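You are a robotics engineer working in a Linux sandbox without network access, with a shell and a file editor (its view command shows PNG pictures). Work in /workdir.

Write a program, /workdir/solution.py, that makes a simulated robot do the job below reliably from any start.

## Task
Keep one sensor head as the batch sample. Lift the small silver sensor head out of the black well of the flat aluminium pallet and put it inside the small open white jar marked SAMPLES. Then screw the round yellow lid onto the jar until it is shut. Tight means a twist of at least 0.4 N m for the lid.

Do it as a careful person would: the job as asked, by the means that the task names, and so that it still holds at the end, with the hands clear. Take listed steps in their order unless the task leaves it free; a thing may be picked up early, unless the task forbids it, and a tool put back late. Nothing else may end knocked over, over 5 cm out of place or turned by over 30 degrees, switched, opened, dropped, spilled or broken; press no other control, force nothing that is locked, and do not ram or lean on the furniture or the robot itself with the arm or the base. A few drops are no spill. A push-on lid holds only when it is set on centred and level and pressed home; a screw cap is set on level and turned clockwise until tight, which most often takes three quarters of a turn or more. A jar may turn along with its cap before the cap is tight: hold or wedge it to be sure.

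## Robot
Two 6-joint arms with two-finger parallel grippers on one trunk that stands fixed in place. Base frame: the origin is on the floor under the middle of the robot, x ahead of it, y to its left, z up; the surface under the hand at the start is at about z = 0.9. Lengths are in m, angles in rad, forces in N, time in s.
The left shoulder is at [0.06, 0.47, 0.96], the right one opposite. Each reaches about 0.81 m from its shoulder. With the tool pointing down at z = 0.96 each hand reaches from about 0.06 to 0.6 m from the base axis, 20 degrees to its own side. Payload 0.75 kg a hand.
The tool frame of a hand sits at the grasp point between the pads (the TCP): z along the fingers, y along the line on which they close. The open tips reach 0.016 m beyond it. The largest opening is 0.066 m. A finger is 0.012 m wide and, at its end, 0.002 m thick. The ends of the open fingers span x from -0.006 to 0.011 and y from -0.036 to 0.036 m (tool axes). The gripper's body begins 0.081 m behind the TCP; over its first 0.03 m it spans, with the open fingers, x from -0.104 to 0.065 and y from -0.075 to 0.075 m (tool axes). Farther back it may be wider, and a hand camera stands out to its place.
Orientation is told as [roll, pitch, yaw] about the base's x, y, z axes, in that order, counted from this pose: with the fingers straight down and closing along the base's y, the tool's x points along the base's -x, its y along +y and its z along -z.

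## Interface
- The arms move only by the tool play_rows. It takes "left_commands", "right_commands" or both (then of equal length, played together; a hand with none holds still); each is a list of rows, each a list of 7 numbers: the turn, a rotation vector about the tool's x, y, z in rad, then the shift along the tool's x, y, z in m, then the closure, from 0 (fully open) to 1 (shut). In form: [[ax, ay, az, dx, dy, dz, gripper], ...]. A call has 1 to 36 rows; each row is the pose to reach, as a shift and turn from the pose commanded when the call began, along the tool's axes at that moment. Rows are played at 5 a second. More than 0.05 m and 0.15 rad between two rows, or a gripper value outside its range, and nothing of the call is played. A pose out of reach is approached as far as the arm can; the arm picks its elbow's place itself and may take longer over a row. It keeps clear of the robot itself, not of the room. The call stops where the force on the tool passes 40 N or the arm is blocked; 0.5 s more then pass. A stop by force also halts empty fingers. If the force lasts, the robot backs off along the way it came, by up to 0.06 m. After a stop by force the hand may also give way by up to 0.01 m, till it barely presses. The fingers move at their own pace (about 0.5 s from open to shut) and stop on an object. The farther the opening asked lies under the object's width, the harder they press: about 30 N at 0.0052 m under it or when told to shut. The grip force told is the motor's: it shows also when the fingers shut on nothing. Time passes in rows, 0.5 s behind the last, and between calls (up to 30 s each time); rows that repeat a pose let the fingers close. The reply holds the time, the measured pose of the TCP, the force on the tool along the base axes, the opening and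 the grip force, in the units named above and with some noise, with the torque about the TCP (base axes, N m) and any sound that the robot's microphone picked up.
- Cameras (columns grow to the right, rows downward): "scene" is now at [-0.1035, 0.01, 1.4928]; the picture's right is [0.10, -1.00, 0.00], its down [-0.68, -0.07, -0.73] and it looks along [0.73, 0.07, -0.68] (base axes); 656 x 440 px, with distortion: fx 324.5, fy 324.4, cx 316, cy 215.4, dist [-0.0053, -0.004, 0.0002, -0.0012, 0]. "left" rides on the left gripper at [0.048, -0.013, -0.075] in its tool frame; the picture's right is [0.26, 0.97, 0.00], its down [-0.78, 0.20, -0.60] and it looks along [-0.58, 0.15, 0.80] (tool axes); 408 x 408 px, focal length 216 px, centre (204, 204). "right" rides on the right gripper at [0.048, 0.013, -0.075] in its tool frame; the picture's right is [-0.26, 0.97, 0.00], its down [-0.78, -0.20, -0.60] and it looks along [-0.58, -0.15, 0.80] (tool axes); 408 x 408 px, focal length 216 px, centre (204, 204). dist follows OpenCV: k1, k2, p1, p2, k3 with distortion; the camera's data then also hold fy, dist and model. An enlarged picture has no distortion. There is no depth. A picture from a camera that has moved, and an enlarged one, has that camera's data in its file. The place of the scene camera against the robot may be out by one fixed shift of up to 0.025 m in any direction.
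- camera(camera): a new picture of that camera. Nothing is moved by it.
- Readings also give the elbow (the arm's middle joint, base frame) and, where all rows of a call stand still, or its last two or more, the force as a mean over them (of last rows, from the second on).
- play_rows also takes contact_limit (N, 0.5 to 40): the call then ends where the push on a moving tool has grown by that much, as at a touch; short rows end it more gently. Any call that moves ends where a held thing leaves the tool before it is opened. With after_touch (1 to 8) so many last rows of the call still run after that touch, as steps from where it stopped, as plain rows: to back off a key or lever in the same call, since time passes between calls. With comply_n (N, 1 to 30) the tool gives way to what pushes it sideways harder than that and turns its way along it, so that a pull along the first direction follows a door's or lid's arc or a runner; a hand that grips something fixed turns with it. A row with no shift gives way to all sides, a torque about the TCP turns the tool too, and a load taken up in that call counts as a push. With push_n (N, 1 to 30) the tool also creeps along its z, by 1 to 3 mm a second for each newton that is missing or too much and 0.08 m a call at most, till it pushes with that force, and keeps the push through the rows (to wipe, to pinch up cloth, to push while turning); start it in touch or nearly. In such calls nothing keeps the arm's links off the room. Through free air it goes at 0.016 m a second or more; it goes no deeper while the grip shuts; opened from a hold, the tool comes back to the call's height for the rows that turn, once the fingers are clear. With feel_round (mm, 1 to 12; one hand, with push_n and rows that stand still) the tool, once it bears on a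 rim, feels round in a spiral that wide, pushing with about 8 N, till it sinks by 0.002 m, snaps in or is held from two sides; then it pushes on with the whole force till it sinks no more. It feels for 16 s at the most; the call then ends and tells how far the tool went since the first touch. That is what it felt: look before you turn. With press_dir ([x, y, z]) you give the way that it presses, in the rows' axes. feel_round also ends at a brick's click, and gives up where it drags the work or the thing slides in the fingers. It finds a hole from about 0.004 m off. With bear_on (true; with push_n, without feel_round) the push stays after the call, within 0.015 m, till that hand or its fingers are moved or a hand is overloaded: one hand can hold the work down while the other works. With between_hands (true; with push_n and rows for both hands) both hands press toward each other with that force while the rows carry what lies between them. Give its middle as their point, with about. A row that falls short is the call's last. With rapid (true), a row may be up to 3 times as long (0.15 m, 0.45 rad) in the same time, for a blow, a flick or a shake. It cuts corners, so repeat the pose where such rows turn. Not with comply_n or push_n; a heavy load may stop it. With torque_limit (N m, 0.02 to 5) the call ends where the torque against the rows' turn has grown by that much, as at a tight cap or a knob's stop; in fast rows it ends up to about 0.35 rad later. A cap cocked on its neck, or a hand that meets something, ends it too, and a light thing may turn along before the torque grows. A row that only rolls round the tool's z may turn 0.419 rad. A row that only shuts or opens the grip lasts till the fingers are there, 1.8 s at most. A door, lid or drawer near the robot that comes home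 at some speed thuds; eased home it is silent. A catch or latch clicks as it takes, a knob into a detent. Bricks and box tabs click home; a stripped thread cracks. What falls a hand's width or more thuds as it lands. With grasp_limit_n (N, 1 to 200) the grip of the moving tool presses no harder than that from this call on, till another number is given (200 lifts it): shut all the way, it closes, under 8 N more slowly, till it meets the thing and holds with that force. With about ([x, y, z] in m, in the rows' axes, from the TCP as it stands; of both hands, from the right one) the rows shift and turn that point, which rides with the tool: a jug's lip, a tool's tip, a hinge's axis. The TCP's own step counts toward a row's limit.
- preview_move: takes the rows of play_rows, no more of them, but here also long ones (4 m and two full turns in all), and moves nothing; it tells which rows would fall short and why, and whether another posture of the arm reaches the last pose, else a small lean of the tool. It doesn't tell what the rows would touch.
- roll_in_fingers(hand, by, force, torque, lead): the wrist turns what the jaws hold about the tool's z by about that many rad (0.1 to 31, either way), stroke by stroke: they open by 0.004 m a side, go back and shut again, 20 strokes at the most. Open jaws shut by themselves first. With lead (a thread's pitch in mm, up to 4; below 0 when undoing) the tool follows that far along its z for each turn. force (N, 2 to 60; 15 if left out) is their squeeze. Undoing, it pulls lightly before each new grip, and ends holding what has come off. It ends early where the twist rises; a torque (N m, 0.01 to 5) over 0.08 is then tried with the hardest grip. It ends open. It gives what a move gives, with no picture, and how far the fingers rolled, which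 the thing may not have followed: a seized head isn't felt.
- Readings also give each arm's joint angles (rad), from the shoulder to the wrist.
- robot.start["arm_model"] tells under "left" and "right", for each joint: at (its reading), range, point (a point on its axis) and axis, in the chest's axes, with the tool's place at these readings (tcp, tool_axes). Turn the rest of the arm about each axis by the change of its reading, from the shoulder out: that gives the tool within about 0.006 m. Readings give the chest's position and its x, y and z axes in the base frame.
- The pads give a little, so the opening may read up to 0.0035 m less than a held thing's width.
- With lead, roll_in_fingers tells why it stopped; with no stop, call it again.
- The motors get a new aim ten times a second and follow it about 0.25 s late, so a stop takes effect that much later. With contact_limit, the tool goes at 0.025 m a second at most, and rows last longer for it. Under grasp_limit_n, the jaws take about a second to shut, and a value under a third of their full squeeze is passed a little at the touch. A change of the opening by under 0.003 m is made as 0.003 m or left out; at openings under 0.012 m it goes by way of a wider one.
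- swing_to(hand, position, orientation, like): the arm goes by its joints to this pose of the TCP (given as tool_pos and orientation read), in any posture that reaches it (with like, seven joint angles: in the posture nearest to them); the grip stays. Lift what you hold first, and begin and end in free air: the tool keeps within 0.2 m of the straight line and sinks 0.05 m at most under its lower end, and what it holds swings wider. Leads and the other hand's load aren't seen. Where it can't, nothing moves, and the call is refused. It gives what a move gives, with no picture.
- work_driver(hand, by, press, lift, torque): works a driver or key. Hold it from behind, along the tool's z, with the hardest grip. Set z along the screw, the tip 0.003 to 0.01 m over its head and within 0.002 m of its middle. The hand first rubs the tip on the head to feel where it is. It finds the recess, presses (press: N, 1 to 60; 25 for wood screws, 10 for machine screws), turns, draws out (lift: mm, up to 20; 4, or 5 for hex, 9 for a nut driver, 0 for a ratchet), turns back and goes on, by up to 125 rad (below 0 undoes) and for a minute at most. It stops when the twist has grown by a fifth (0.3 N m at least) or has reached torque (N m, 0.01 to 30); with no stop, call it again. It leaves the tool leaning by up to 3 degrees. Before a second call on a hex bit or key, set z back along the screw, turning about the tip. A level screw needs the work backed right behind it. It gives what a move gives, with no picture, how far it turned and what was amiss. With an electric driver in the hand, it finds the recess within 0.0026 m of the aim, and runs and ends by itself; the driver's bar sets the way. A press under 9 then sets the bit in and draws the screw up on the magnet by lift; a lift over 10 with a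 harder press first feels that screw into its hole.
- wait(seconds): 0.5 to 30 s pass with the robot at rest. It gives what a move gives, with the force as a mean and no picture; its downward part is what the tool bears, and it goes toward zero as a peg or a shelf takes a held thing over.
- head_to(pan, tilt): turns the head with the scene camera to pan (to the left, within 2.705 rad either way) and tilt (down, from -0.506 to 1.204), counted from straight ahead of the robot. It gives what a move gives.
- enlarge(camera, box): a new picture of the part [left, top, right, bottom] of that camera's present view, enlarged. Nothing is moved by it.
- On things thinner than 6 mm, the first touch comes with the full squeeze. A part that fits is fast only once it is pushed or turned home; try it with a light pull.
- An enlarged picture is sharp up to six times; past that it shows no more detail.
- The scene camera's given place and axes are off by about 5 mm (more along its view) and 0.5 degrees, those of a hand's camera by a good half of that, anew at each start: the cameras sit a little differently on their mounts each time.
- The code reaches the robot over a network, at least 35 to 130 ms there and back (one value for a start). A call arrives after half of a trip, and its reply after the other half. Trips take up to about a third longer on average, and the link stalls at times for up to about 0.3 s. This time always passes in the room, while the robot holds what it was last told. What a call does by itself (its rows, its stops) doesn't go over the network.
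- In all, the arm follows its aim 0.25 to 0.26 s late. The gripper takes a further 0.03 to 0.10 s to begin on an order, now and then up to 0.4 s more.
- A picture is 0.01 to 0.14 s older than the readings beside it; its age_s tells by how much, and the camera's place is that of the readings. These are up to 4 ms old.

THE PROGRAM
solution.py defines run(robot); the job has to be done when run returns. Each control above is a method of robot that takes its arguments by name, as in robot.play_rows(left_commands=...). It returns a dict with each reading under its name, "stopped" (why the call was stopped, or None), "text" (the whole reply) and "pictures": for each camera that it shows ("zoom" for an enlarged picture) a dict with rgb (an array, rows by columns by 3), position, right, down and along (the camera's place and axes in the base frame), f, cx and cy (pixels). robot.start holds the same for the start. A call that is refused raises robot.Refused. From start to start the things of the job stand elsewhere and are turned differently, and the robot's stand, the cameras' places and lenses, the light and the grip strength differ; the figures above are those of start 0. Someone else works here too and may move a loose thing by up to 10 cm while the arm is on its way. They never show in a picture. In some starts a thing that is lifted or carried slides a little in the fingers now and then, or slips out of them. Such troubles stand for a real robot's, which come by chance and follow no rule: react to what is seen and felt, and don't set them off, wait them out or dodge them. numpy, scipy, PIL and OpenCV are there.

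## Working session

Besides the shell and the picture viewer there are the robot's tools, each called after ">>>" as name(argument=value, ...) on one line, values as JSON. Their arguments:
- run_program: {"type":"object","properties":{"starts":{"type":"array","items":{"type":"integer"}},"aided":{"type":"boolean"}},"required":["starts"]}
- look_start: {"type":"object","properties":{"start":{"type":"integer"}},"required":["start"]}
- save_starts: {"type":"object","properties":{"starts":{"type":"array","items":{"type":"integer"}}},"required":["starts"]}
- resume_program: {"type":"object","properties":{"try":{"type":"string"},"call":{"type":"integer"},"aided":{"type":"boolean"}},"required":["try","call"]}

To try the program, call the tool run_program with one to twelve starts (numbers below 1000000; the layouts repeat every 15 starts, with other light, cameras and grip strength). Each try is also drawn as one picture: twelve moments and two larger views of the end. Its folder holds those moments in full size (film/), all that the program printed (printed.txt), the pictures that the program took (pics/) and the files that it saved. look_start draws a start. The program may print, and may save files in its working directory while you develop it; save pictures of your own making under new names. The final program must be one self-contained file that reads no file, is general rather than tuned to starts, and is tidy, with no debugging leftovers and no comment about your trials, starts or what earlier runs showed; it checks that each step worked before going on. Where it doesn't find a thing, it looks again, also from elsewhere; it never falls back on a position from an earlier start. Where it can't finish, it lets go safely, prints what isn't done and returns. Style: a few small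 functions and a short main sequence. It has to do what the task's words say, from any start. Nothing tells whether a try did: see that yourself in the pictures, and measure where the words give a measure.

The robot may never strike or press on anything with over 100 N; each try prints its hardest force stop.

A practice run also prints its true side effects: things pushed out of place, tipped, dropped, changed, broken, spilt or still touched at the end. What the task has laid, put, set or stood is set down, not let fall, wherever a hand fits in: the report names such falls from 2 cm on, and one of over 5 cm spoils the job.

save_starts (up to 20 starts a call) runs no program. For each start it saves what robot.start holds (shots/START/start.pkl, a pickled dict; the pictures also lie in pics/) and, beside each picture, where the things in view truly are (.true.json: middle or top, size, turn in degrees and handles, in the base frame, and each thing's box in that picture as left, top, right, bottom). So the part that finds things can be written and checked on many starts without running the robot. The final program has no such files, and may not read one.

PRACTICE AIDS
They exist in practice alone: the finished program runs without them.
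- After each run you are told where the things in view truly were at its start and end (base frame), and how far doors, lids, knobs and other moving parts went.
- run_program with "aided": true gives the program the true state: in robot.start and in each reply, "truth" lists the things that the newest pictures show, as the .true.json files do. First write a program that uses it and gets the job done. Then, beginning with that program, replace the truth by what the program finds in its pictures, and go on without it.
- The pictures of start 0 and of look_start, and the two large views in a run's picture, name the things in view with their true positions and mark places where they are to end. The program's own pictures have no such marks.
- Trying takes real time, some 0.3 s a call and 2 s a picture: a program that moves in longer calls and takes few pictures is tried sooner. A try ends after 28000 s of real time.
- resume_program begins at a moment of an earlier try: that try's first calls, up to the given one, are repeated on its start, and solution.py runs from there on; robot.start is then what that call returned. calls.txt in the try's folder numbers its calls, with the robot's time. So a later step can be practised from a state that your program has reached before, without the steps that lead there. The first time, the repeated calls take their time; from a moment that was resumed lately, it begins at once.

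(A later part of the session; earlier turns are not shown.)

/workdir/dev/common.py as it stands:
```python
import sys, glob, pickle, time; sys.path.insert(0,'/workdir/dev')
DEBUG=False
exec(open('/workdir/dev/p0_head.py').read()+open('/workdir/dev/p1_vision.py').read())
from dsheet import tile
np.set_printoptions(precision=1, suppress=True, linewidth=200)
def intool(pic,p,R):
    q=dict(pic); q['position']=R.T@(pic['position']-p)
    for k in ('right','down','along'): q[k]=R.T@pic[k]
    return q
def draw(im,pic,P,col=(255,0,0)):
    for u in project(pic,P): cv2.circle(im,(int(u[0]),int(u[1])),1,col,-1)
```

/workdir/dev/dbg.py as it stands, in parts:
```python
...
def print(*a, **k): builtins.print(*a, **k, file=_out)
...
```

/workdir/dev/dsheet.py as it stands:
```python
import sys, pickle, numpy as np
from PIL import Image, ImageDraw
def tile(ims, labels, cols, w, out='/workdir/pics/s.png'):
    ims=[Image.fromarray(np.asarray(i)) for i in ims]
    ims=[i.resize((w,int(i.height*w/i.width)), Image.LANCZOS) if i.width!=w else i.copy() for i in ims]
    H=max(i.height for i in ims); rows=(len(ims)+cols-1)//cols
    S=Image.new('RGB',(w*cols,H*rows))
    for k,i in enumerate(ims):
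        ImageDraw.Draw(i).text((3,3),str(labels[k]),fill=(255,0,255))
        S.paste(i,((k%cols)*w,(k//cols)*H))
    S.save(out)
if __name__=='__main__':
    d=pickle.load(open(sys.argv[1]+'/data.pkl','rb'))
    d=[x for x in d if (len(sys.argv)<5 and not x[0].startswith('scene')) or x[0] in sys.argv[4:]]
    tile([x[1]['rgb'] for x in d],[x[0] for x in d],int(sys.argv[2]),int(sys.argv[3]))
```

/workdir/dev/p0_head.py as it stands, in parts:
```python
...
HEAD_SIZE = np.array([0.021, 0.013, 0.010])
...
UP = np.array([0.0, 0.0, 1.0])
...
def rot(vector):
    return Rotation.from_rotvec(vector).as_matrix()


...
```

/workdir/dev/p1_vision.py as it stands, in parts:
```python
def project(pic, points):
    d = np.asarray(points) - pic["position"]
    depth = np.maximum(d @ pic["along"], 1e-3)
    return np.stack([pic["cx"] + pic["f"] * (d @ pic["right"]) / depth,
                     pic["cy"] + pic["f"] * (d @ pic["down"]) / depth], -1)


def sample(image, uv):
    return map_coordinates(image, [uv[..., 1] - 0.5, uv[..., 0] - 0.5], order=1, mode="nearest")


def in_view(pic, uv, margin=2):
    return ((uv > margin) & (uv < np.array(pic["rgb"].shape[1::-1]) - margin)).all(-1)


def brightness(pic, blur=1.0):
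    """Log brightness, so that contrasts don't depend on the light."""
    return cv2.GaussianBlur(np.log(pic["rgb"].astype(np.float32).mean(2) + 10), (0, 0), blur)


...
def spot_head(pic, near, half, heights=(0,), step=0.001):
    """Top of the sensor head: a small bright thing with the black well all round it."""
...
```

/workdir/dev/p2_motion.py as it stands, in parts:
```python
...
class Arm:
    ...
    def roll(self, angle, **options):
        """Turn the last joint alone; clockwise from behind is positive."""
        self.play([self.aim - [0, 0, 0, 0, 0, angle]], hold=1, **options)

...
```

>>> run_program(starts=[1,5,8,10,12], aided=true)

```text
start 1: the program ran to its end; ended at 52 s after 56 calls; force stops 0; side effects: none; picture: runs/018_start1/film.png
truly, at the start (base frame, m): sensor head middle [0.47, -0.14, 0.921], turned -90.0 degrees; sample jar middle [0.379, 0.007, 0.924], turned 18.0 degrees; lid middle [0.41, 0.1, 0.906], turned -90.0 degrees; red emergency stop button middle [0.548, 0.245, 0.965], slid to 0.0 (shut 0.0, open 0.006); conveyor pallet middle [0.47, -0.14, 0.912], turned -90.0 degrees; main switch middle [0.607, 0.235, 0.954], turned to 90.0 degrees (shut 0.0, open 90.0); blue reset button middle [0.553, 0.325, 0.95], slid to -0.0 (shut 0.0, open 0.003); conveyor switch middle [0.607, 0.295, 0.954], turned to 0.0 degrees (shut 0.0, open 70.0); black camera button middle [0.553, 0.375, 0.95], slid to -0.0 (shut 0.0, open 0.003); top right drawer middle [0.427, -0.068, 0.748], slid to 0.0 (shut 0.0, open 0.36)
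truly, at the end (base frame, m): sensor head middle [0.35, -0.206, 0.905], turned -117.0 degrees; sample jar middle [0.379, 0.007, 0.924], turned 18.0 degrees; black camera button middle [0.553, 0.375, 0.95], slid to -0.0 (shut 0.0, open 0.003); blue reset button middle [0.553, 0.325, 0.95], slid to -0.0 (shut 0.0, open 0.003); white gauge button middle [0.553, 0.425, 0.95], slid to -0.0 (shut 0.0, open 0.003); red emergency stop button middle [0.548, 0.245, 0.965], slid to 0.0 (shut 0.0, open 0.006); green glue button middle [0.553, 0.475, 0.95], slid to -0.0 (shut 0.0, open 0.003); lid middle [0.41, 0.1, 0.906], turned -90.0 degrees; transfer switch middle [0.607, 0.355, 0.954], turned to 0.0 degrees (shut 0.0, open 70.0); glue dose dial middle [0.607, 0.415, 0.954], turned to 55.0 degrees (shut 0.0, open 110.0); conveyor switch middle [0.607, 0.295, 0.954], turned to 0.0 degrees (shut 0.0, open 70.0); conveyor pallet middle [0.47, -0.14, 0.912], turned -90.0 degrees; shuttle switch middle [0.607, 0.475, 0.954], turned to 0.0 degrees (shut 0.0, open 70.0); main switch middle [0.607, 0.235, 0.954], turned to 90.0 degrees (shut 0.0, open 90.0)
truly, parts that move: red emergency stop button slides from 0 (shut) to 6 (open) mm: 0 at the start, 0 to 0 on the way, 0 at the end; main switch turns from 0 (shut) to 90 (open) degrees: 90 at the start, 90 to 90 on the way, 90 at the end; blue reset button slides from 0 (shut) to 3 (open) mm: -0 at the start, -0 to -0 on the way, -0 at the end; conveyor switch turns from 0 (shut) to 70 (open) degrees: 0 at the start, 0 to 0 on the way, 0 at the end; black camera button slides from 0 (shut) to 3 (open) mm: -0 at the start, -0 to -0 on the way, -0 at the end; top right drawer slides from 0 (shut) to 360 (open) mm: 0 at the start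, 0 to 0 on the way, 0 at the end; white gauge button slides from 0 (shut) to 3 (open) mm: -0 at the start, -0 to -0 on the way, -0 at the end; transfer switch turns from 0 (shut) to 70 (open) degrees: 0 at the start, 0 to 0 on the way, 0 at the end

start 5: the program ran to its end; ended at 61 s after 61 calls; force stops 0; side effects: none; picture: runs/018_start5/film.png
truly, at the start (base frame, m): sensor head middle [0.47, -0.09, 0.921], turned -90.0 degrees; sample jar middle [0.334, 0.095, 0.924], turned -176.0 degrees; lid middle [0.41, 0.15, 0.906], turned -90.0 degrees; conveyor pallet middle [0.47, -0.09, 0.912], turned -90.0 degrees; red emergency stop button middle [0.548, 0.295, 0.965], slid to 0.0 (shut 0.0, open 0.006); blue reset button middle [0.553, 0.375, 0.95], slid to -0.0 (shut 0.0, open 0.003); main switch middle [0.607, 0.285, 0.954], turned to 90.0 degrees (shut 0.0, open 90.0); black camera button middle [0.553, 0.425, 0.95], slid to -0.0 (shut 0.0, open 0.003); conveyor switch middle [0.607, 0.345, 0.954], turned to 0.0 degrees (shut 0.0, open 70.0); transfer switch middle [0.607, 0.405, 0.954], turned to 0.0 degrees (shut 0.0, open 70.0); white gauge button middle [0.553, 0.475, 0.95], slid to -0.0 (shut 0.0, open 0.003); top right drawer middle [0.427, -0.018, 0.748], slid to 0.0 (shut 0.0, open 0.36); glue dose dial middle [0.607, 0.465, 0.954], turned to 55.0 degrees (shut 0.0, open 110.0)
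truly, at the end (base frame, m): sensor head middle [0.346, -0.121, 0.905], turned -108.0 degrees; sample jar middle [0.334, 0.095, 0.924], turned -176.0 degrees; red emergency stop button middle [0.548, 0.295, 0.965], slid to 0.0 (shut 0.0, open 0.006); blue reset button middle [0.553, 0.375, 0.95], slid to -0.0 (shut 0.0, open 0.003); lid middle [0.41, 0.15, 0.906], turned -90.0 degrees; black camera button middle [0.553, 0.425, 0.95], slid to -0.0 (shut 0.0, open 0.003); white gauge button middle [0.553, 0.475, 0.95], slid to -0.0 (shut 0.0, open 0.003); conveyor switch middle [0.607, 0.345, 0.954], turned to 0.0 degrees (shut 0.0, open 70.0); transfer switch middle [0.607, 0.405, 0.954], turned to 0.0 degrees (shut 0.0, open 70.0); main switch middle [0.607, 0.285, 0.954], turned to 90.0 degrees (shut 0.0, open 90.0); glue dose dial middle [0.607, 0.465, 0.954], turned to 55.0 degrees (shut 0.0, open 110.0); conveyor pallet middle [0.47, -0.09, 0.912], turned -90.0 degrees
truly, parts that move: red emergency stop button slides from 0 (shut) to 6 (open) mm: 0 at the start, 0 to 0 on the way, 0 at the end; blue reset button slides from 0 (shut) to 3 (open) mm: -0 at the start, -0 to -0 on the way, -0 at the end; main switch turns from 0 (shut) to 90 (open) degrees: 90 at the start, 90 to 90 on the way, 90 at the end; black camera button slides from 0 (shut) to 3 (open) mm: -0 at the start, -0 to -0 on the way, -0 at the end; conveyor switch turns from 0 (shut) to 70 (open) degrees: 0 at the start, 0 to 0 on the way, 0 at the end; transfer switch turns from 0 (shut) to 70 (open) degrees: 0 at the start, 0 to 0 on the way, 0 at the end; white gauge button slides from 0 (shut) to 3 (open) mm: -0 at the start, -0 to -0 on the way, -0 at the end; top right drawer slides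 from 0 (shut) to 360 (open) mm: 0 at the start, 0 to 0 on the way, 0 at the end

start 8: the program ran to its end; ended at 52 s after 58 calls; force stops 0; side effects: none; picture: runs/018_start8/film.png
truly, at the start (base frame, m): sensor head middle [0.47, -0.14, 0.921], turned -90.0 degrees; sample jar middle [0.317, 0.001, 0.924], turned 21.0 degrees; lid middle [0.41, 0.1, 0.906], turned -90.0 degrees; conveyor pallet middle [0.47, -0.14, 0.912], turned -90.0 degrees; red emergency stop button middle [0.548, 0.245, 0.965], slid to 0.0 (shut 0.0, open 0.006); blue reset button middle [0.553, 0.325, 0.95], slid to -0.0 (shut 0.0, open 0.003); main switch middle [0.607, 0.235, 0.954], turned to 90.0 degrees (shut 0.0, open 90.0); top right drawer middle [0.427, -0.068, 0.748], slid to 0.0 (shut 0.0, open 0.36); conveyor switch middle [0.607, 0.295, 0.954], turned to 0.0 degrees (shut 0.0, open 70.0); black camera button middle [0.553, 0.375, 0.95], slid to -0.0 (shut 0.0, open 0.003)
truly, at the end (base frame, m): sensor head middle [0.347, -0.184, 0.905], turned -116.0 degrees; sample jar middle [0.317, 0.001, 0.924], turned 21.0 degrees; black camera button middle [0.553, 0.375, 0.95], slid to -0.0 (shut 0.0, open 0.003); blue reset button middle [0.553, 0.325, 0.95], slid to -0.0 (shut 0.0, open 0.003); white gauge button middle [0.553, 0.425, 0.95], slid to -0.0 (shut 0.0, open 0.003); red emergency stop button middle [0.548, 0.245, 0.965], slid to 0.0 (shut 0.0, open 0.006); green glue button middle [0.553, 0.475, 0.95], slid to -0.0 (shut 0.0, open 0.003); lid middle [0.41, 0.1, 0.906], turned -90.0 degrees; transfer switch middle [0.607, 0.355, 0.954], turned to 0.0 degrees (shut 0.0, open 70.0); glue dose dial middle [0.607, 0.415, 0.954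], turned to 55.0 degrees (shut 0.0, open 110.0); conveyor switch middle [0.607, 0.295, 0.954], turned to 0.0 degrees (shut 0.0, open 70.0); conveyor pallet middle [0.475, -0.138, 0.912], turned -90.0 degrees; shuttle switch middle [0.607, 0.475, 0.954], turned to 0.0 degrees (shut 0.0, open 70.0); main switch middle [0.607, 0.235, 0.954], turned to 90.0 degrees (shut 0.0, open 90.0)
truly, parts that move: red emergency stop button slides from 0 (shut) to 6 (open) mm: 0 at the start, 0 to 0 on the way, 0 at the end; blue reset button slides from 0 (shut) to 3 (open) mm: -0 at the start, -0 to -0 on the way, -0 at the end; main switch turns from 0 (shut) to 90 (open) degrees: 90 at the start, 90 to 90 on the way, 90 at the end; top right drawer slides from 0 (shut) to 360 (open) mm: 0 at the start, 0 to 0 on the way, 0 at the end; conveyor switch turns from 0 (shut) to 70 (open) degrees: 0 at the start, 0 to 0 on the way, 0 at the end; black camera button slides from 0 (shut) to 3 (open) mm: -0 at the start, -0 to -0 on the way, -0 at the end; white gauge button slides from 0 (shut) to 3 (open) mm: -0 at the start, -0 to -0 on the way, -0 at the end; green glue button slides from 0 (shut) to 3 (open) mm: -0 at the start, -0 to -0 on the way, -0 at the end

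start 10: the program ran to its end; ended at 56 s after 57 calls; force stops 0; side effects: none; picture: runs/018_start10/film.png
truly, at the start (base frame, m): sensor head middle [0.52, -0.09, 0.921], turned -90.0 degrees; sample jar middle [0.408, 0.067, 0.924], turned -173.0 degrees; lid middle [0.46, 0.15, 0.906], turned -90.0 degrees; red emergency stop button middle [0.598, 0.295, 0.965], slid to 0.0 (shut 0.0, open 0.006); conveyor pallet middle [0.52, -0.09, 0.912], turned -90.0 degrees; blue reset button middle [0.603, 0.375, 0.95], slid to -0.0 (shut 0.0, open 0.003); main switch middle [0.657, 0.285, 0.954], turned to 90.0 degrees (shut 0.0, open 90.0); conveyor switch middle [0.657, 0.345, 0.954], turned to 0.0 degrees (shut 0.0, open 70.0)
truly, at the end (base frame, m): sensor head middle [0.349, -0.097, 0.905], turned -107.0 degrees; sample jar middle [0.408, 0.067, 0.924], turned -173.0 degrees; lid middle [0.46, 0.15, 0.906], turned -90.0 degrees; red emergency stop button middle [0.598, 0.295, 0.965], slid to 0.0 (shut 0.0, open 0.006); blue reset button middle [0.603, 0.375, 0.95], slid to -0.0 (shut 0.0, open 0.003); black camera button middle [0.603, 0.425, 0.95], slid to -0.0 (shut 0.0, open 0.003); white gauge button middle [0.603, 0.475, 0.95], slid to -0.0 (shut 0.0, open 0.003); green glue button middle [0.603, 0.525, 0.95], slid to -0.0 (shut 0.0, open 0.003); conveyor switch middle [0.657, 0.345, 0.954], turned to 0.0 degrees (shut 0.0, open 70.0); transfer switch middle [0.657, 0.405, 0.954], turned to 0.0 degrees (shut 0.0, open 70.0); main switch middle [0.657, 0.285, 0.954], turned to 90.0 degrees (shut 0.0, open 90.0); glue dose dial middle [0.657, 0.465, 0.954], turned to 55.0 degrees (shut 0.0, open 110.0); conveyor pallet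 middle [0.52, -0.09, 0.912], turned -90.0 degrees; shuttle switch middle [0.657, 0.525, 0.954], turned to 0.0 degrees (shut 0.0, open 70.0)
truly, parts that move: red emergency stop button slides from 0 (shut) to 6 (open) mm: 0 at the start, 0 to 0 on the way, 0 at the end; blue reset button slides from 0 (shut) to 3 (open) mm: -0 at the start, -0 to -0 on the way, -0 at the end; main switch turns from 0 (shut) to 90 (open) degrees: 90 at the start, 90 to 90 on the way, 90 at the end; conveyor switch turns from 0 (shut) to 70 (open) degrees: 0 at the start, 0 to 0 on the way, 0 at the end; white gauge button slides from 0 (shut) to 3 (open) mm: -0 at the start, -0 to -0 on the way, -0 at the end; green glue button slides from 0 (shut) to 3 (open) mm: -0 at the start, -0 to -0 on the way, -0 at the end; transfer switch turns from 0 (shut) to 70 (open) degrees: 0 at the start, 0 to 0 on the way, 0 at the end; shuttle switch turns from 0 (shut) to 70 (open) degrees: 0 at the start, 0 to 0 on the way, 0 at the end

start 12: the program ran to its end; ended at 57 s after 61 calls; force stops 0; side effects: none; picture: runs/018_start12/film.png
truly, at the start (base frame, m): sensor head middle [0.47, -0.04, 0.921], turned -90.0 degrees; sample jar middle [0.317, 0.106, 0.924], turned -80.0 degrees; lid middle [0.41, 0.2, 0.906], turned -90.0 degrees; red emergency stop button middle [0.548, 0.345, 0.965], slid to 0.0 (shut 0.0, open 0.006); blue reset button middle [0.553, 0.425, 0.95], slid to -0.0 (shut 0.0, open 0.003); main switch middle [0.607, 0.335, 0.954], turned to 90.0 degrees (shut 0.0, open 90.0); black camera button middle [0.553, 0.475, 0.95], slid to -0.0 (shut 0.0, open 0.003); conveyor switch middle [0.607, 0.395, 0.954], turned to 0.0 degrees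 (shut 0.0, open 70.0); transfer switch middle [0.607, 0.455, 0.954], turned to 0.0 degrees (shut 0.0, open 70.0); glue dose dial middle [0.607, 0.515, 0.954], turned to 55.0 degrees (shut 0.0, open 110.0); green glue button middle [0.553, 0.575, 0.95], slid to -0.0 (shut 0.0, open 0.003); conveyor pallet middle [0.47, -0.04, 0.912], turned -90.0 degrees; cure time dial middle [0.72, 0.18, 1.019], turned to 0.0 degrees (shut 0.0, open 110.0)
truly, at the end (base frame, m): sensor head middle [0.345, -0.115, 0.905], turned -131.0 degrees; sample jar middle [0.317, 0.106, 0.924], turned -80.0 degrees; lid middle [0.41, 0.2, 0.906], turned -90.0 degrees; red emergency stop button middle [0.548, 0.345, 0.965], slid to 0.0 (shut 0.0, open 0.006); blue reset button middle [0.553, 0.425, 0.95], slid to -0.0 (shut 0.0, open 0.003); black camera button middle [0.553, 0.475, 0.95], slid to -0.0 (shut 0.0, open 0.003); main switch middle [0.607, 0.335, 0.954], turned to 90.0 degrees (shut 0.0, open 90.0); conveyor switch middle [0.607, 0.395, 0.954], turned to 0.0 degrees (shut 0.0, open 70.0); transfer switch middle [0.607, 0.455, 0.954], turned to 0.0 degrees (shut 0.0, open 70.0); green glue button middle [0.553, 0.575, 0.95], slid to -0.0 (shut 0.0, open 0.003); glue dose dial middle [0.607, 0.515, 0.954], turned to 55.0 degrees (shut 0.0, open 110.0)
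truly, parts that move: red emergency stop button slides from 0 (shut) to 6 (open) mm: 0 at the start, 0 to 0 on the way, 0 at the end; blue reset button slides from 0 (shut) to 3 (open) mm: -0 at the start, -0 to -0 on the way, -0 at the end; main switch turns from 0 (shut) to 90 (open) degrees: 90 at the start, 90 to 90 on the way, 90 at the end; black camera button slides from 0 (shut) to 3 (open) mm: -0 at the start, -0 to -0 on the way, -0 at the end; conveyor switch turns from 0 (shut) to 70 (open) degrees: 0 at the start, 0 to 0 on the way, 0 at the end; transfer switch turns from 0 (shut) to 70 (open) degrees: 0 at the start, 0 to 0 on the way, 0 at the end; glue dose dial turns from 0 (shut) to 110 (open) degrees: 55 at the start, 55 to 55 on the way, 55 at the end; green glue button slides from 0 (shut) to 3 (open) mm: -0 at the start, -0 to -0 on the way, -0 at the end
```

```bash
cd /workdir; python - <<'EOF'
import pickle,sys,glob
sys.path.insert(0,'dev')
from dsheet import tile
ims=[];names=[]
for r in sorted(glob.glob('runs/018_*')):
    d=pickle.load(open(f'{r}/data.pkl','rb'))
    for i in (-10,-9,-5,-3,-2,-1):
        ims.append(d[i][1]['rgb']); names.append(f'{r[9:]} {i}')
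tile(ims,names,6,270)
EOF
```

```text
(no output)
```

View /workdir/pics/s.png

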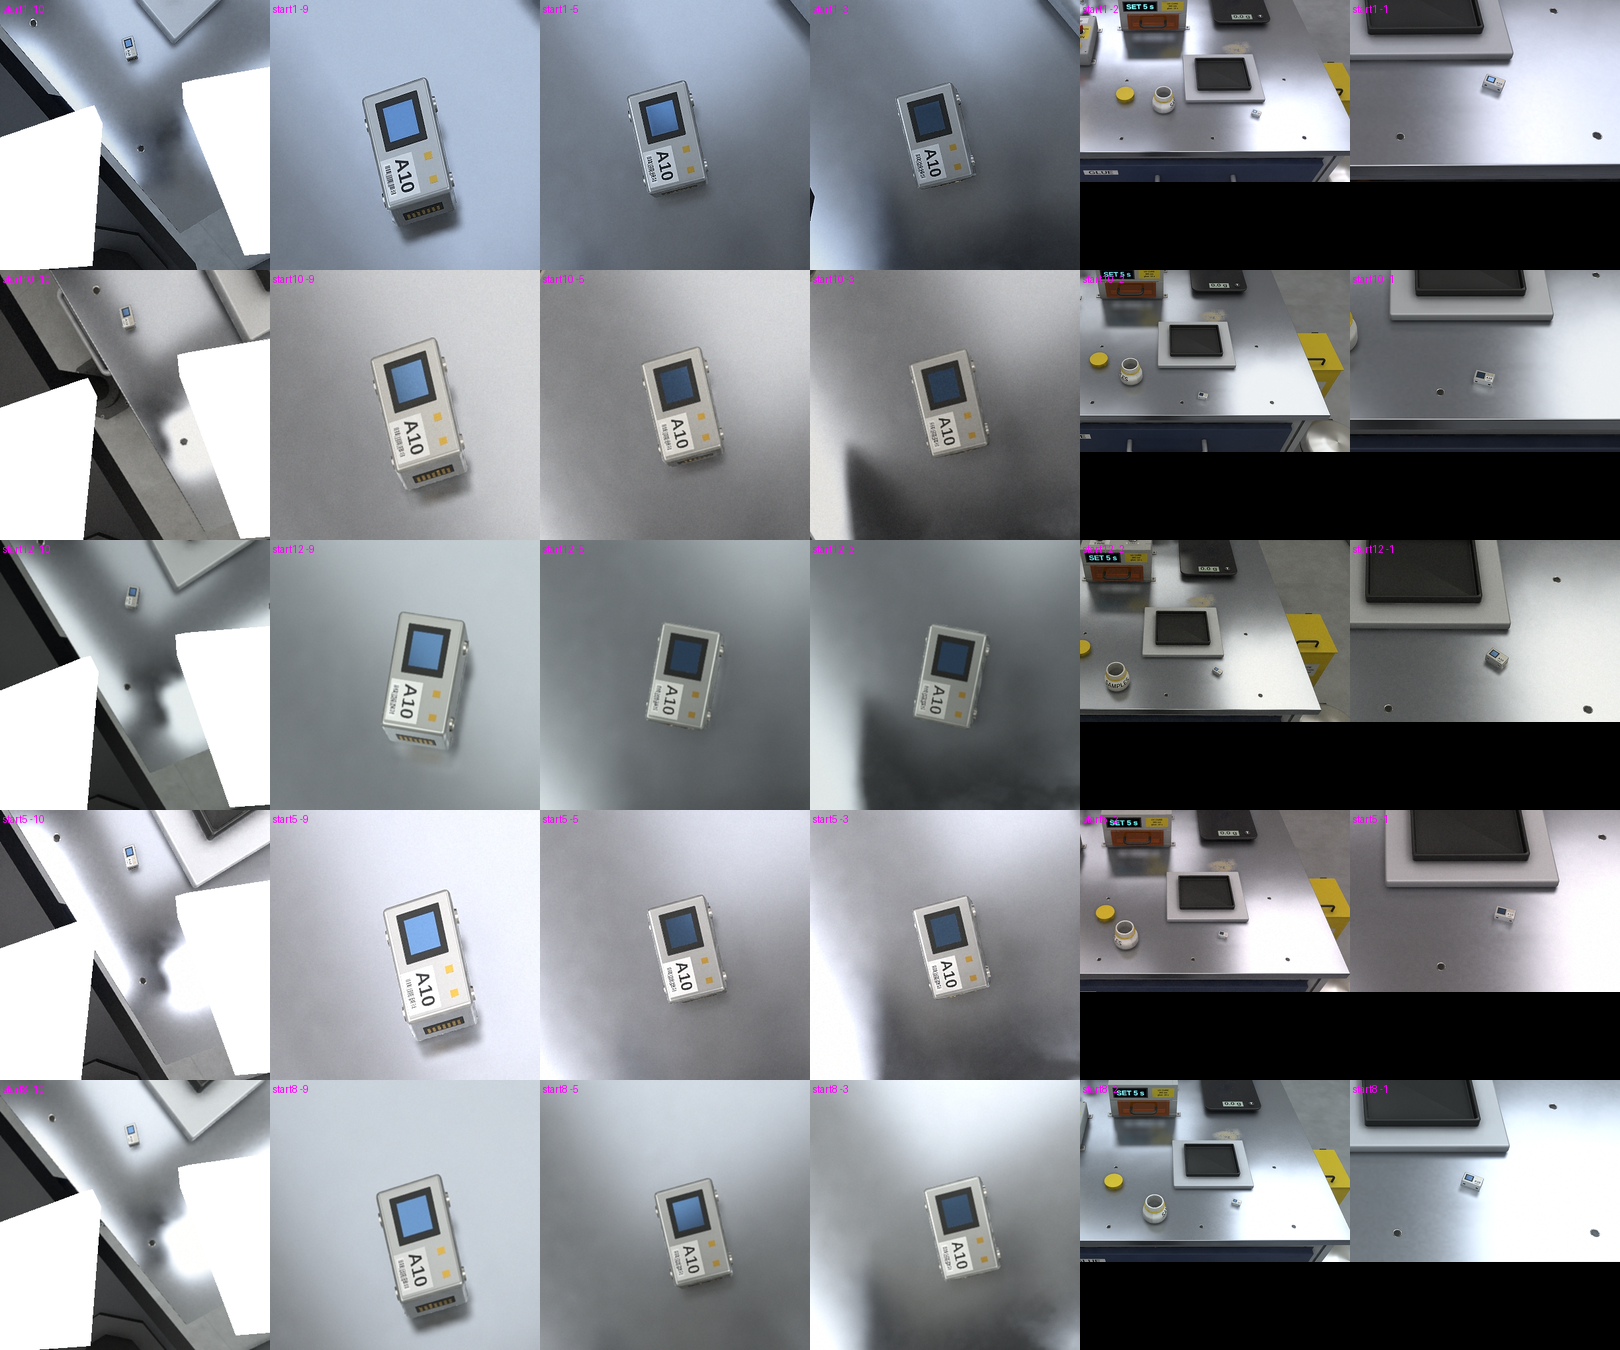

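```bash
cd /workdir; cat > dev/an10.py <<'EOF'
from common import *
def tv(pic, image, centre, half, step, turn=0.0):
    ticks = np.arange(-half, half, step)
    grid = centre + np.stack(np.broadcast_arrays(ticks[:, None], ticks[None], 0.0), -1) @ rot(turn*UP).T
    uv = project(pic, grid)
    view = sample(image, uv)
    view[~in_view(pic, uv, 0)] = np.median(view)
    return view, grid
def find_head(pic, near, half, step, heights, turns, G=0.04):
    bright, found = brightness(pic, 0.5), []
    size = np.round(np.array([0.0205,0.0128]) / step / 2).astype(int)
    for height in heights:
      for turn in turns:
        view, grid = tv(pic, bright, near + height*UP, half + 0.013, step, turn)
        view = cv2.GaussianBlur(view, (0,0), 0.8)
        sides = []
        for k, slope in enumerate(np.gradient(view)):
            n = int(1.7*size[1-k])|1
            edge = np.abs(cv2.blur(np.tanh(slope / G), (n,1) if k==0 else (1,n)))
            sides += [np.roll(edge, s*size[k], k) for s in (-1,1)]
        sides=np.array(sides)
        score = (sides.min(0)+sides.mean(0))/2
        m=size[0]+1; score[:m]=score[-m:]=0; score[:,:m]=score[:,-m:]=0
        i = np.unravel_index(score.argmax(), score.shape)
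        found.append((score[i], grid[i], turn))
    return sorted(found, key=lambda f:-f[0])
if __name__=='__main__':
  for r in sorted(glob.glob('/workdir/runs/018_*'))+['/workdir/runs/017_start3']:
    d=pickle.load(open(f'{r}/data.pkl','rb'))
    print(r)
    for i,(tag,pic,ex) in enumerate(d[:32]):
        if tag=='zoom' and 'sensor head' in ex['truth'] and ex['near'][2]<0.935:
            T=ex['truth']['sensor head']; near=ex['near'].copy()
            if near[2]<0.915: near[2]+=0.016
            t=time.time()
            f=find_head(pic,near,0.008,0.0003,np.arange(-0.024,0.009,0.004),np.arange(0,np.pi,np.pi/36))
            s,p,turn=f[0]
            other=[g[0] for g in f if np.linalg.norm((g[1]-p)[:2])>0.004 or abs((g[2]-turn+np.pi/2)%np.pi-np.pi/2)>0.3]
            print(' ',i,'%.2f'%s,'other %.2f'%max(other),'pos',1000*(p-np.array(T['centre'])-[0,0,0.005]),'dz %.0f'%(1000*(p[2]-ex['near'][2])),'yaw',round((np.degrees(turn)-T['yaw']+90)%180-90),'%.1fs'%(time.time()-t))
EOF
cd dev; python an10.py
```

```text
/workdir/runs/018_start1
  10 1.00 other 0.99 pos [-1.4  0.9 -1.9] dz 0 yaw 0 0.6s
  11 1.00 other 0.54 pos [-1.3  0.7  2.1] dz 4 yaw 0 0.6s
  12 1.00 other 0.52 pos [-2.5  1.3 -5.9] dz -4 yaw 0 0.6s
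  15 0.93 other 0.78 pos [-0.9 -1.6  0. ] dz 0 yaw -3 0.6s
  17 0.92 other 0.78 pos [-0.2 -0.9  0. ] dz 0 yaw -3 0.6s
  19 0.92 other 0.56 pos [-1.9  1.6 -8. ] dz -8 yaw 2 0.5s
  21 0.93 other 0.45 pos [-2.6  2.2 -4. ] dz -4 yaw 2 0.5s
/workdir/runs/018_start10
  8 1.00 other 1.00 pos [ 0.6 -1.4 -1.5] dz 0 yaw 0 0.6s
  9 1.00 other 0.77 pos [ 0.7 -0.7  2.5] dz 4 yaw 0 0.6s
  10 1.00 other 0.66 pos [-0.4 -0.4 -1.5] dz 0 yaw 0 0.6s
  13 0.92 other 0.85 pos [ 1.5  2.3 -8. ] dz -8 yaw -3 0.6s
  15 0.87 other 0.79 pos [ 1.2 -2.   0. ] dz 0 yaw -3 0.6s
  17 0.94 other 0.76 pos [ 0.3 -0.1 -4. ] dz -4 yaw -3 0.6s
  19 0.94 other 0.38 pos [-0.2  0.4 -4. ] dz -4 yaw -3 0.6s
/workdir/runs/018_start12
  10 1.00 other 0.95 pos [ 4.5 -3.1 -0.6] dz 0 yaw 0 0.6s
  11 0.97 other 0.74 pos [ 0.6 -1.9 -0.6] dz 0 yaw 0 0.6s
  12 0.93 other 0.47 pos [-0.3 -2.7 -8.6] dz -8 yaw 0 0.5s
  15 0.85 other 0.75 pos [ 2.8  0.2 -8. ] dz -8 yaw -4 0.5s
  17 0.92 other 0.79 pos [ 3.2 -2.3  0. ] dz 0 yaw -4 0.6s
  19 0.98 other 0.36 pos [ 0.8 -1.3  0. ] dz 0 yaw -4 0.6s
  21 0.99 other 0.45 pos [ 0.6 -0.6  0. ] dz 0 yaw -4 0.6s
/workdir/runs/018_start5
  10 1.00 other 0.99 pos [ 3.3 -1.1 -4.8] dz 0 yaw 0 0.6s
  11 0.99 other 0.73 pos [ 0.7 -1.2 -0.8] dz 4 yaw -5 0.6s
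  12 1.00 other 0.70 pos [-0.4 -0.6 -4.8] dz 0 yaw 0 0.6s
  15 0.93 other 0.72 pos [ 2.9 -3.3  0. ] dz 0 yaw -2 0.6s
  17 0.98 other 0.80 pos [ 2.7 -3.9  0. ] dz 0 yaw -2 0.7s
  19 0.99 other 0.51 pos [ 0.6 -0.9 -4. ] dz -4 yaw -2 0.6s
  21 0.99 other 0.45 pos [-0.1 -0.3 -4. ] dz -4 yaw -2 0.6s
/workdir/runs/018_start8
  10 1.00 other 0.95 pos [ 1.3 -3.4 -4.5] dz 0 yaw 0 0.6s
  11 1.00 other 0.74 pos [ 1.5 -3.   3.5] dz 8 yaw 0 0.7s
  12 1.00 other 0.65 pos [ 0.3 -2.3 -0.5] dz 4 yaw 0 0.6s
  15 0.98 other 0.85 pos [ 0.1 -2.7 -4. ] dz -4 yaw 1 0.7s
  17 0.98 other 0.83 pos [ 1.2 -5.2 -4. ] dz -4 yaw 1 0.8s
  19 0.91 other 0.47 pos [ 1.  -3.5 -8. ] dz -8 yaw 1 0.7s
  21 0.93 other 0.34 pos [ 0.5 -3.9 -4. ] dz -4 yaw 1 0.6s
/workdir/runs/017_start3
  8 1.00 other 0.99 pos [ 2.6 -1.   4. ] dz 0 yaw 0 0.7s
  9 0.17 other 0.16 pos [-20.6  32.9   4. ] dz 0 yaw 49 0.6s
  17 1.00 other 0.90 pos [ 0.5 -1.3  4.4] dz 0 yaw -1 0.6s
  18 1.00 other 0.64 pos [-0.4  0.1  0.4] dz -4 yaw -1 0.6s
  19 1.00 other 0.60 pos [-0.1  0.6  4.4] dz 0 yaw -1 0.7s
  27 1.00 other 0.99 pos [ 2.7 -0.5  0.5] dz -4 yaw -1 0.8s
  28 1.00 other 0.73 pos [ 1.1 -0.   8.5] dz 4 yaw -1 0.7s
  29 1.00 other 0.62 pos [-0.3  0.6  0.5] dz -4 yaw -1 0.6s
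```

```bash
cd /workdir/dev; cat > an11.py <<'EOF'
from an10 import *
ims=[];lab=[]
for r in sorted(glob.glob('/workdir/runs/018_*')):
    d=pickle.load(open(f'{r}/data.pkl','rb'))
    zs=[(i,x) for i,x in enumerate(d) if x[0]=='zoom' and 'sensor head' in x[2]['truth'] and x[2]['near'][2]<0.935]
    for i,(tag,pic,ex) in (zs[2],zs[-2]):
        near=ex['near'].copy(); T=ex['truth']['sensor head']
        s,p,turn=find_head(pic,near,0.006,0.0002,np.arange(-0.008,0.009,0.002),np.radians(T['yaw'])+np.radians(np.arange(-6,7,1.5)))[0]
        v=np.stack([tv(pic,pic['rgb'][...,c].astype(np.float32),p,0.014,0.0001,turn)[0] for c in range(3)],-1).astype(np.uint8).copy()
        for k in range(0,280,20): v[k,:6]=v[:6,k]=(255,0,0)
        v[140,:12]=v[:12,140]=(0,255,0)
        ims.append(v); lab.append(f'{r[-7:]} {i}')
tile(ims,lab,5,280)
EOF
python an11.py
```

```text
(no output)
```

View /workdir/pics/s.png

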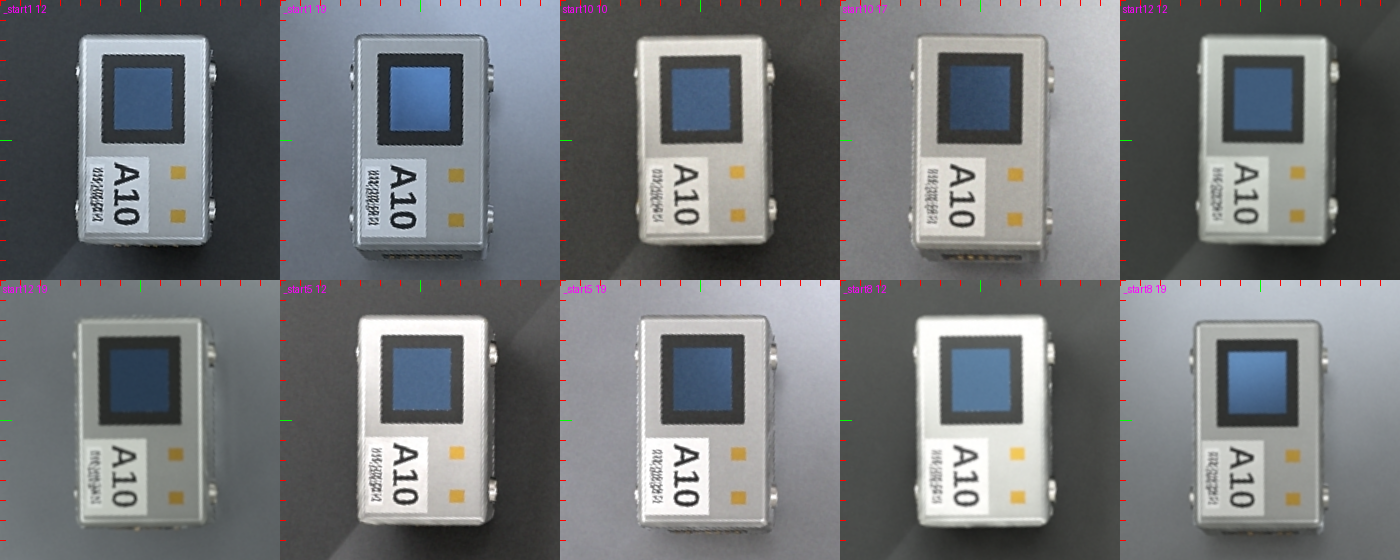

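```bash
cd /workdir/dev; cat > an12.py <<'EOF'
from common import *
from an10 import tv
def match_head(pic, near, half, heights, step, turns):
    red = cv2.GaussianBlur(np.log(pic["rgb"][..., 0].astype(np.float32) + 10), (0, 0), 0.6)
    size, found = np.round(HEAD_SIZE[:2] / step / 2.04).astype(int), []
    i, j = np.mgrid[1 - size[0]:size[0], 1 - size[1]:size[1]] * step
    out = np.maximum(np.abs(i + 0.0041) - 0.0003, np.abs(j))
    face = np.interp(out, [0.0026, 0.0032, 0.0039, 0.0045], [0.4, 0, 0, 1]).astype(np.float32)
    inner = tuple(slice(n, -n) for n in size)
    for height in heights:
        for turn in turns:
            view, grid = tv(pic, red, near + height * UP, half + 0.012, step, turn)
            sides = []
            for k, slope in enumerate(np.gradient(view)):
                edge = np.abs(cv2.blur(np.tanh(slope / G), ((2 * size[1] - 3, 1), (1, 2 * size[0] - 3))[k]))
                sides += [np.roll(edge, side * size[k], k)[inner] for side in (-1, 1)]
            ncc = cv2.matchTemplate(view, face, cv2.TM_CCOEFF_NORMED)[1:-1, 1:-1]
            e=np.mean(sides, 0)
            score = e * (1+ np.maximum(ncc,0)*2)/3
            best = np.unravel_index(score.argmax(), score.shape)
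            found.append((score[best], grid[inner][best], turn, e[best], ncc[best]))
    return sorted(found, key=lambda f:-f[0])
G=0.05
def rep(i,f,T,t,tol=0.004):
    s,p,turn,e,n=f[0]
    other=[g[0] for g in f if np.linalg.norm((g[1]-p)[:2])>tol or (tol<0.01 and abs((g[2]-turn+np.pi/2)%np.pi-np.pi/2)>0.3)]+[0]
    print(' ',i,'%.2f (e %.2f n %.2f)'%(s,e,n),'other %.2f'%max(other),'pos',1000*(p-np.array(T['centre'])-[0,0,0.005]),'yaw',round((np.degrees(turn)-T['yaw']+90)%180-90),'%.1fs'%(time.time()-t))
if __name__=='__main__':
  for r in sorted(glob.glob('/workdir/runs/018_*'))[:3]+['/workdir/runs/017_start3']:
    d=pickle.load(open(f'{r}/data.pkl','rb'))
    print(r)
    for i,(tag,pic,ex) in enumerate(d[:21+3*('018' in r)]):
        t=time.time()
        if tag=='zoom' and 'sensor head' in ex['truth'] and ex['near'][2]<0.935:
            T=ex['truth']['sensor head']; near=ex['near'].copy()
            if near[2]<0.915: near[2]+=0.016
            rep(f'{i} zoom',match_head(pic,near,0.008,np.arange(-0.024,0.009,0.004),0.0003,np.arange(0,2*np.pi,np.pi/36)),T,t)
        if tag=='look' and d[i+1][0]=='zoom' and d[i+1][2]['near'][2]<0.935:
            T=d[i+1][2]['truth']['sensor head']; near=np.array([*T['centre'][:2],0.926])
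            rep(f'{i} look',match_head(pic,near+[0.02,0.02,0],0.1,(0,-0.016),0.0007,np.arange(0,2*np.pi,np.pi/12)),T,t,0.015)
        if tag=='scene' and ('truth' in ex):
            T=ex['truth']['sensor head']; near=np.array([0.42,-0.13,0.926])
            rep(f'{i} scene',match_head(pic,near,0.15,(0,),0.001,np.arange(0,2*np.pi,np.pi/12)),T,t,0.015)
EOF
python an12.py
```

```text
/workdir/runs/018_start1
  9 look 0.94 (e 1.00 n 0.91) other 0.42 pos [-1.7 -0.3  0. ] yaw 0 0.6s
  10 zoom 0.88 (e 1.00 n 0.82) other 0.85 pos [-1.3  0.8 -1.9] yaw 0 1.4s
  11 zoom 0.91 (e 0.99 n 0.88) other 0.29 pos [-2.1  0.9 -5.9] yaw 0 1.3s
  12 zoom 0.86 (e 0.97 n 0.83) other 0.38 pos [-2.4  1.5 -5.9] yaw 0 1.3s
  14 look 0.71 (e 0.78 n 0.87) other 0.35 pos [-2.  -1.3  0. ] yaw -3 0.6s
  15 zoom 0.66 (e 0.79 n 0.75) other 0.51 pos [-0.9 -1.4  0. ] yaw 2 1.5s
  16 look 0.70 (e 0.79 n 0.83) other 0.49 pos [-0.4 -1.4  0. ] yaw -3 0.6s
  17 zoom 0.66 (e 0.81 n 0.72) other 0.55 pos [ 1.2  0.3 -4. ] yaw 2 1.4s
  18 look 0.75 (e 0.82 n 0.87) other 0.41 pos [-2.1  1.3  0. ] yaw -3 0.6s
  19 zoom 0.74 (e 0.84 n 0.82) other 0.41 pos [-1.5  1.6 -4. ] yaw 2 1.4s
  20 look 0.88 (e 0.97 n 0.86) other 0.43 pos [-2.1  1.3  0. ] yaw -3 0.6s
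  21 zoom 0.82 (e 0.92 n 0.83) other 0.41 pos [-2.4  2.3 -4. ] yaw 2 1.4s
  22 scene 0.74 (e 0.89 n 0.74) other 0.56 pos [ 2.3 -7.3 16. ] yaw -3 0.3s
  23 scene 0.62 (e 0.75 n 0.75) other 0.54 pos [ 3.6 -6.9 16. ] yaw -3 0.3s
/workdir/runs/018_start10
  7 look 0.96 (e 0.99 n 0.95) other 0.48 pos [  5.3   5.3 -16. ] yaw 0 0.6s
  8 zoom 0.93 (e 1.00 n 0.90) other 0.88 pos [ 1.9  0.6 -5.5] yaw 0 1.4s
  9 zoom 0.93 (e 0.99 n 0.90) other 0.30 pos [-0.1 -0.5 -1.5] yaw 0 1.4s
  10 zoom 0.91 (e 1.00 n 0.86) other 0.48 pos [-0.3 -0.5 -1.5] yaw 0 1.4s
  12 look 0.69 (e 0.77 n 0.86) other 0.46 pos [ 0.4 -1.6  0. ] yaw 2 0.6s
  13 zoom 0.72 (e 0.80 n 0.85) other 0.53 pos [ 1.1  0.1 -4. ] yaw -3 1.4s
  14 look 0.57 (e 0.62 n 0.87) other 0.51 pos [ 1.1 -1.8  0. ] yaw 2 0.5s
  15 zoom 0.73 (e 0.84 n 0.81) other 0.62 pos [ 1.  -2.1  0. ] yaw -3 1.3s
  16 look 0.85 (e 0.96 n 0.83) other 0.48 pos [ 0.4 -1.6  0. ] yaw 2 0.5s
  17 zoom 0.84 (e 0.90 n 0.90) other 0.43 pos [ 0.3 -0.2 -4. ] yaw -3 1.3s
  18 look 0.87 (e 0.99 n 0.83) other 0.49 pos [ 0.1 -0.   0. ] yaw 2 0.6s
  19 zoom 0.82 (e 0.88 n 0.90) other 0.46 pos [-0.1  0.3 -4. ] yaw -3 1.3s
  20 scene 0.78 (e 0.92 n 0.78) other 0.59 pos [-32.4   6.1  16. ] yaw 2 0.3s
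  21 scene 0.78 (e 0.93 n 0.77) other 0.56 pos [-32.4   6.1  16. ] yaw 2 0.3s
/workdir/runs/018_start12
  9 look 0.91 (e 1.00 n 0.87) other 0.45 pos [ 4.6 -3.1  0. ] yaw 0 0.5s
  10 zoom 0.91 (e 0.98 n 0.88) other 0.73 pos [ 4.4 -3.  -0.6] yaw -5 1.3s
  11 zoom 0.90 (e 0.97 n 0.89) other 0.54 pos [ 0.7 -1.7 -0.6] yaw 0 1.2s
  12 zoom 0.89 (e 0.95 n 0.90) other 0.51 pos [ 0.7 -1.6 -0.6] yaw 0 1.3s
  14 look 0.67 (e 0.76 n 0.81) other 0.36 pos [ 2.7 -2.3  0. ] yaw -4 0.5s
  15 zoom 0.89 (e 0.95 n 0.90) other 0.53 pos [ 3.4 -0.1 -4. ] yaw -4 1.3s
  16 look 0.58 (e 0.67 n 0.79) other 0.45 pos [ 3.2 -1.8  0. ] yaw -4 0.5s
  17 zoom 0.83 (e 0.92 n 0.86) other 0.71 pos [ 4.2 -1.  -4. ] yaw -4 1.3s
  18 look 0.86 (e 0.98 n 0.82) other 0.38 pos [ 0.7 -1.3  0. ] yaw -4 0.4s
  19 zoom 0.90 (e 0.97 n 0.89) other 0.44 pos [ 1.1 -1.2  0. ] yaw -4 1.2s
  20 look 0.89 (e 1.00 n 0.83) other 0.48 pos [ 0.2 -0.8  0. ] yaw -4 0.5s
  21 zoom 0.89 (e 0.95 n 0.90) other 0.46 pos [ 0.6 -0.8  0. ] yaw -4 1.2s
  22 scene 0.57 (e 0.75 n 0.64) other 0.57 pos [129. 119.  16.] yaw -49 0.3s
  23 scene 0.69 (e 0.88 n 0.67) other 0.50 pos [-43.1  -5.8  16. ] yaw -4 0.3s
/workdir/runs/017_start3
  7 look 0.94 (e 1.00 n 0.91) other 0.45 pos [3.2 1.1 0. ] yaw 0 0.6s
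  8 zoom 0.89 (e 1.00 n 0.83) other 0.75 pos [ 2.4 -0.8  4. ] yaw 0 1.5s
  9 zoom 0.17 (e 0.27 n 0.46) other 0.15 pos [-23.  32. -12.] yaw 49 1.3s
  16 look 0.95 (e 1.00 n 0.93) other 0.45 pos [ 1.8 -1.   0. ] yaw -1 0.5s
  17 zoom 0.93 (e 1.00 n 0.89) other 0.57 pos [ 1.5 -0.8  0.4] yaw -1 1.3s
  18 zoom 0.92 (e 0.99 n 0.91) other 0.44 pos [-0.3  0.   0.4] yaw -1 1.3s
  19 zoom 0.91 (e 0.98 n 0.89) other 0.43 pos [-0.3  0.5  0.4] yaw -1 1.3s
```

```bash
cd /workdir/dev; cat > an13.py <<'EOF'
from an12 import *
import json
for f in sorted(glob.glob('/workdir/shots/*/start.pkl'),key=lambda s:int(s.split('/')[-2])):
    n=f.split('/')[-2]
    tj=glob.glob(f'/workdir/shots/{n}/pics/*scene*.true.json')[0]
    T=json.load(open(tj)); T=T if isinstance(T,list) else T.get('things',T)
    T={t['name']:t for t in T}
    g=lambda k: np.array(T[k]['centre'][:2]) if k in T else np.array([np.nan]*2)
    L,R=np.array([0.06,0.47]),np.array([0.06,-0.47])
    print(n,'head',g('sensor head').round(3).tolist(),'R %.3f'%np.linalg.norm(g('sensor head')-R),'jar',g('sample jar').round(3).tolist(),'L %.3f R %.3f'%(np.linalg.norm(g('sample jar')-L),np.linalg.norm(g('sample jar')-R)),'lid L %.3f'%np.linalg.norm(g('lid')-L), T.get('conveyor pallet',{}).get('size') if n=='0' else '')
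for r in sorted(glob.glob('/workdir/runs/01[2378]_*')):
    try: d=pickle.load(open(f'{r}/data.pkl','rb'))
    except: continue
    for i,(tag,pic,ex) in enumerate(d[1:2]):
        if tag=='scene':
            near=np.array([0.42,-0.13,0.926]); t=time.time()
            f=match_head(pic,near,0.17,(0,),0.001,np.arange(0,2*np.pi,np.pi/12))
            o=[g[0] for g in f if np.linalg.norm(g[1]-f[0][1])>0.02]+[0]
            print(r[-12:],'%.2f other %.2f'%(f[0][0],max(o)),f[0][1]*1000,spot_head(pic,near,0.17)*1000)
EOF
python an13.py
```

```text
0 head [0.47, -0.09] R 0.559 jar [0.406, 0.063] L 0.534 R 0.635 lid L 0.474 [0.19, 0.165, 0.024]
1 head [0.47, -0.14] R 0.526 jar [0.379, 0.007] L 0.562 R 0.574 lid L 0.509 
2 head [0.47, -0.04] R 0.594 jar [0.321, 0.133] L 0.426 R 0.657 lid L 0.442 
3 head [0.47, -0.09] R 0.559 jar [0.433, 0.075] L 0.543 R 0.660 lid L 0.474 
4 head [0.52, -0.14] R 0.566 jar [0.389, 0.06] L 0.526 R 0.624 lid L 0.545 
5 head [0.47, -0.09] R 0.559 jar [0.334, 0.095] L 0.464 R 0.628 lid L 0.474 
6 head [0.47, -0.19] R 0.496 jar [0.322, -0.095] L 0.623 R 0.457 lid L 0.547 
7 head [0.47, -0.09] R 0.559 jar [0.329, 0.076] L 0.477 R 0.609 lid L 0.474 
8 head [0.47, -0.14] R 0.526 jar [0.317, 0.001] L 0.535 R 0.537 lid L 0.509 
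9 head [0.47, -0.19] R 0.496 jar [0.317, -0.012] L 0.546 R 0.525 lid L 0.547 
10 head [0.52, -0.09] R 0.597 jar [0.408, 0.067] L 0.532 R 0.640 lid L 0.512 
11 head [0.47, -0.09] R 0.559 jar [0.354, 0.079] L 0.489 R 0.623 lid L 0.474 
12 head [0.47, -0.04] R 0.594 jar [0.317, 0.106] L 0.446 R 0.631 lid L 0.442 
13 head [0.47, -0.14] R 0.526 jar [0.335, -0.028] L 0.569 R 0.521 lid L 0.509 
14 head [0.47, -0.09] R 0.559 jar [0.334, 0.128] L 0.438 R 0.658 lid L 0.474 
s/012_start7 0.84 other 0.55 [469. -94. 926.] [468. -98. 926.]
s/013_start7 0.84 other 0.55 [469. -94. 926.] [468. -98. 926.]
/017_start16 0.83 other 0.55 [ 467. -125.  926.] [ 465. -128.  926.]
/017_start20 0.85 other 0.52 [462. -99. 926.] [ 461. -102.  926.]
s/017_start3 0.86 other 0.50 [ 457. -101.  926.] [ 455. -104.  926.]
s/017_start6 0.88 other 0.60 [ 461. -212.  926.] [ 460. -215.  926.]
s/018_start1 0.81 other 0.59 [ 485. -153.  926.] [ 483. -157.  926.]
/018_start10 0.87 other 0.58 [497. -87. 926.] [495. -91. 926.]
/018_start12 0.85 other 0.61 [435. -51. 926.] [434. -55. 926.]
s/018_start5 0.82 other 0.59 [ 453. -110.  926.] [ 452. -114.  926.]
s/018_start8 0.84 other 0.57 [ 456. -125.  926.] [ 455. -129.  926.]
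```

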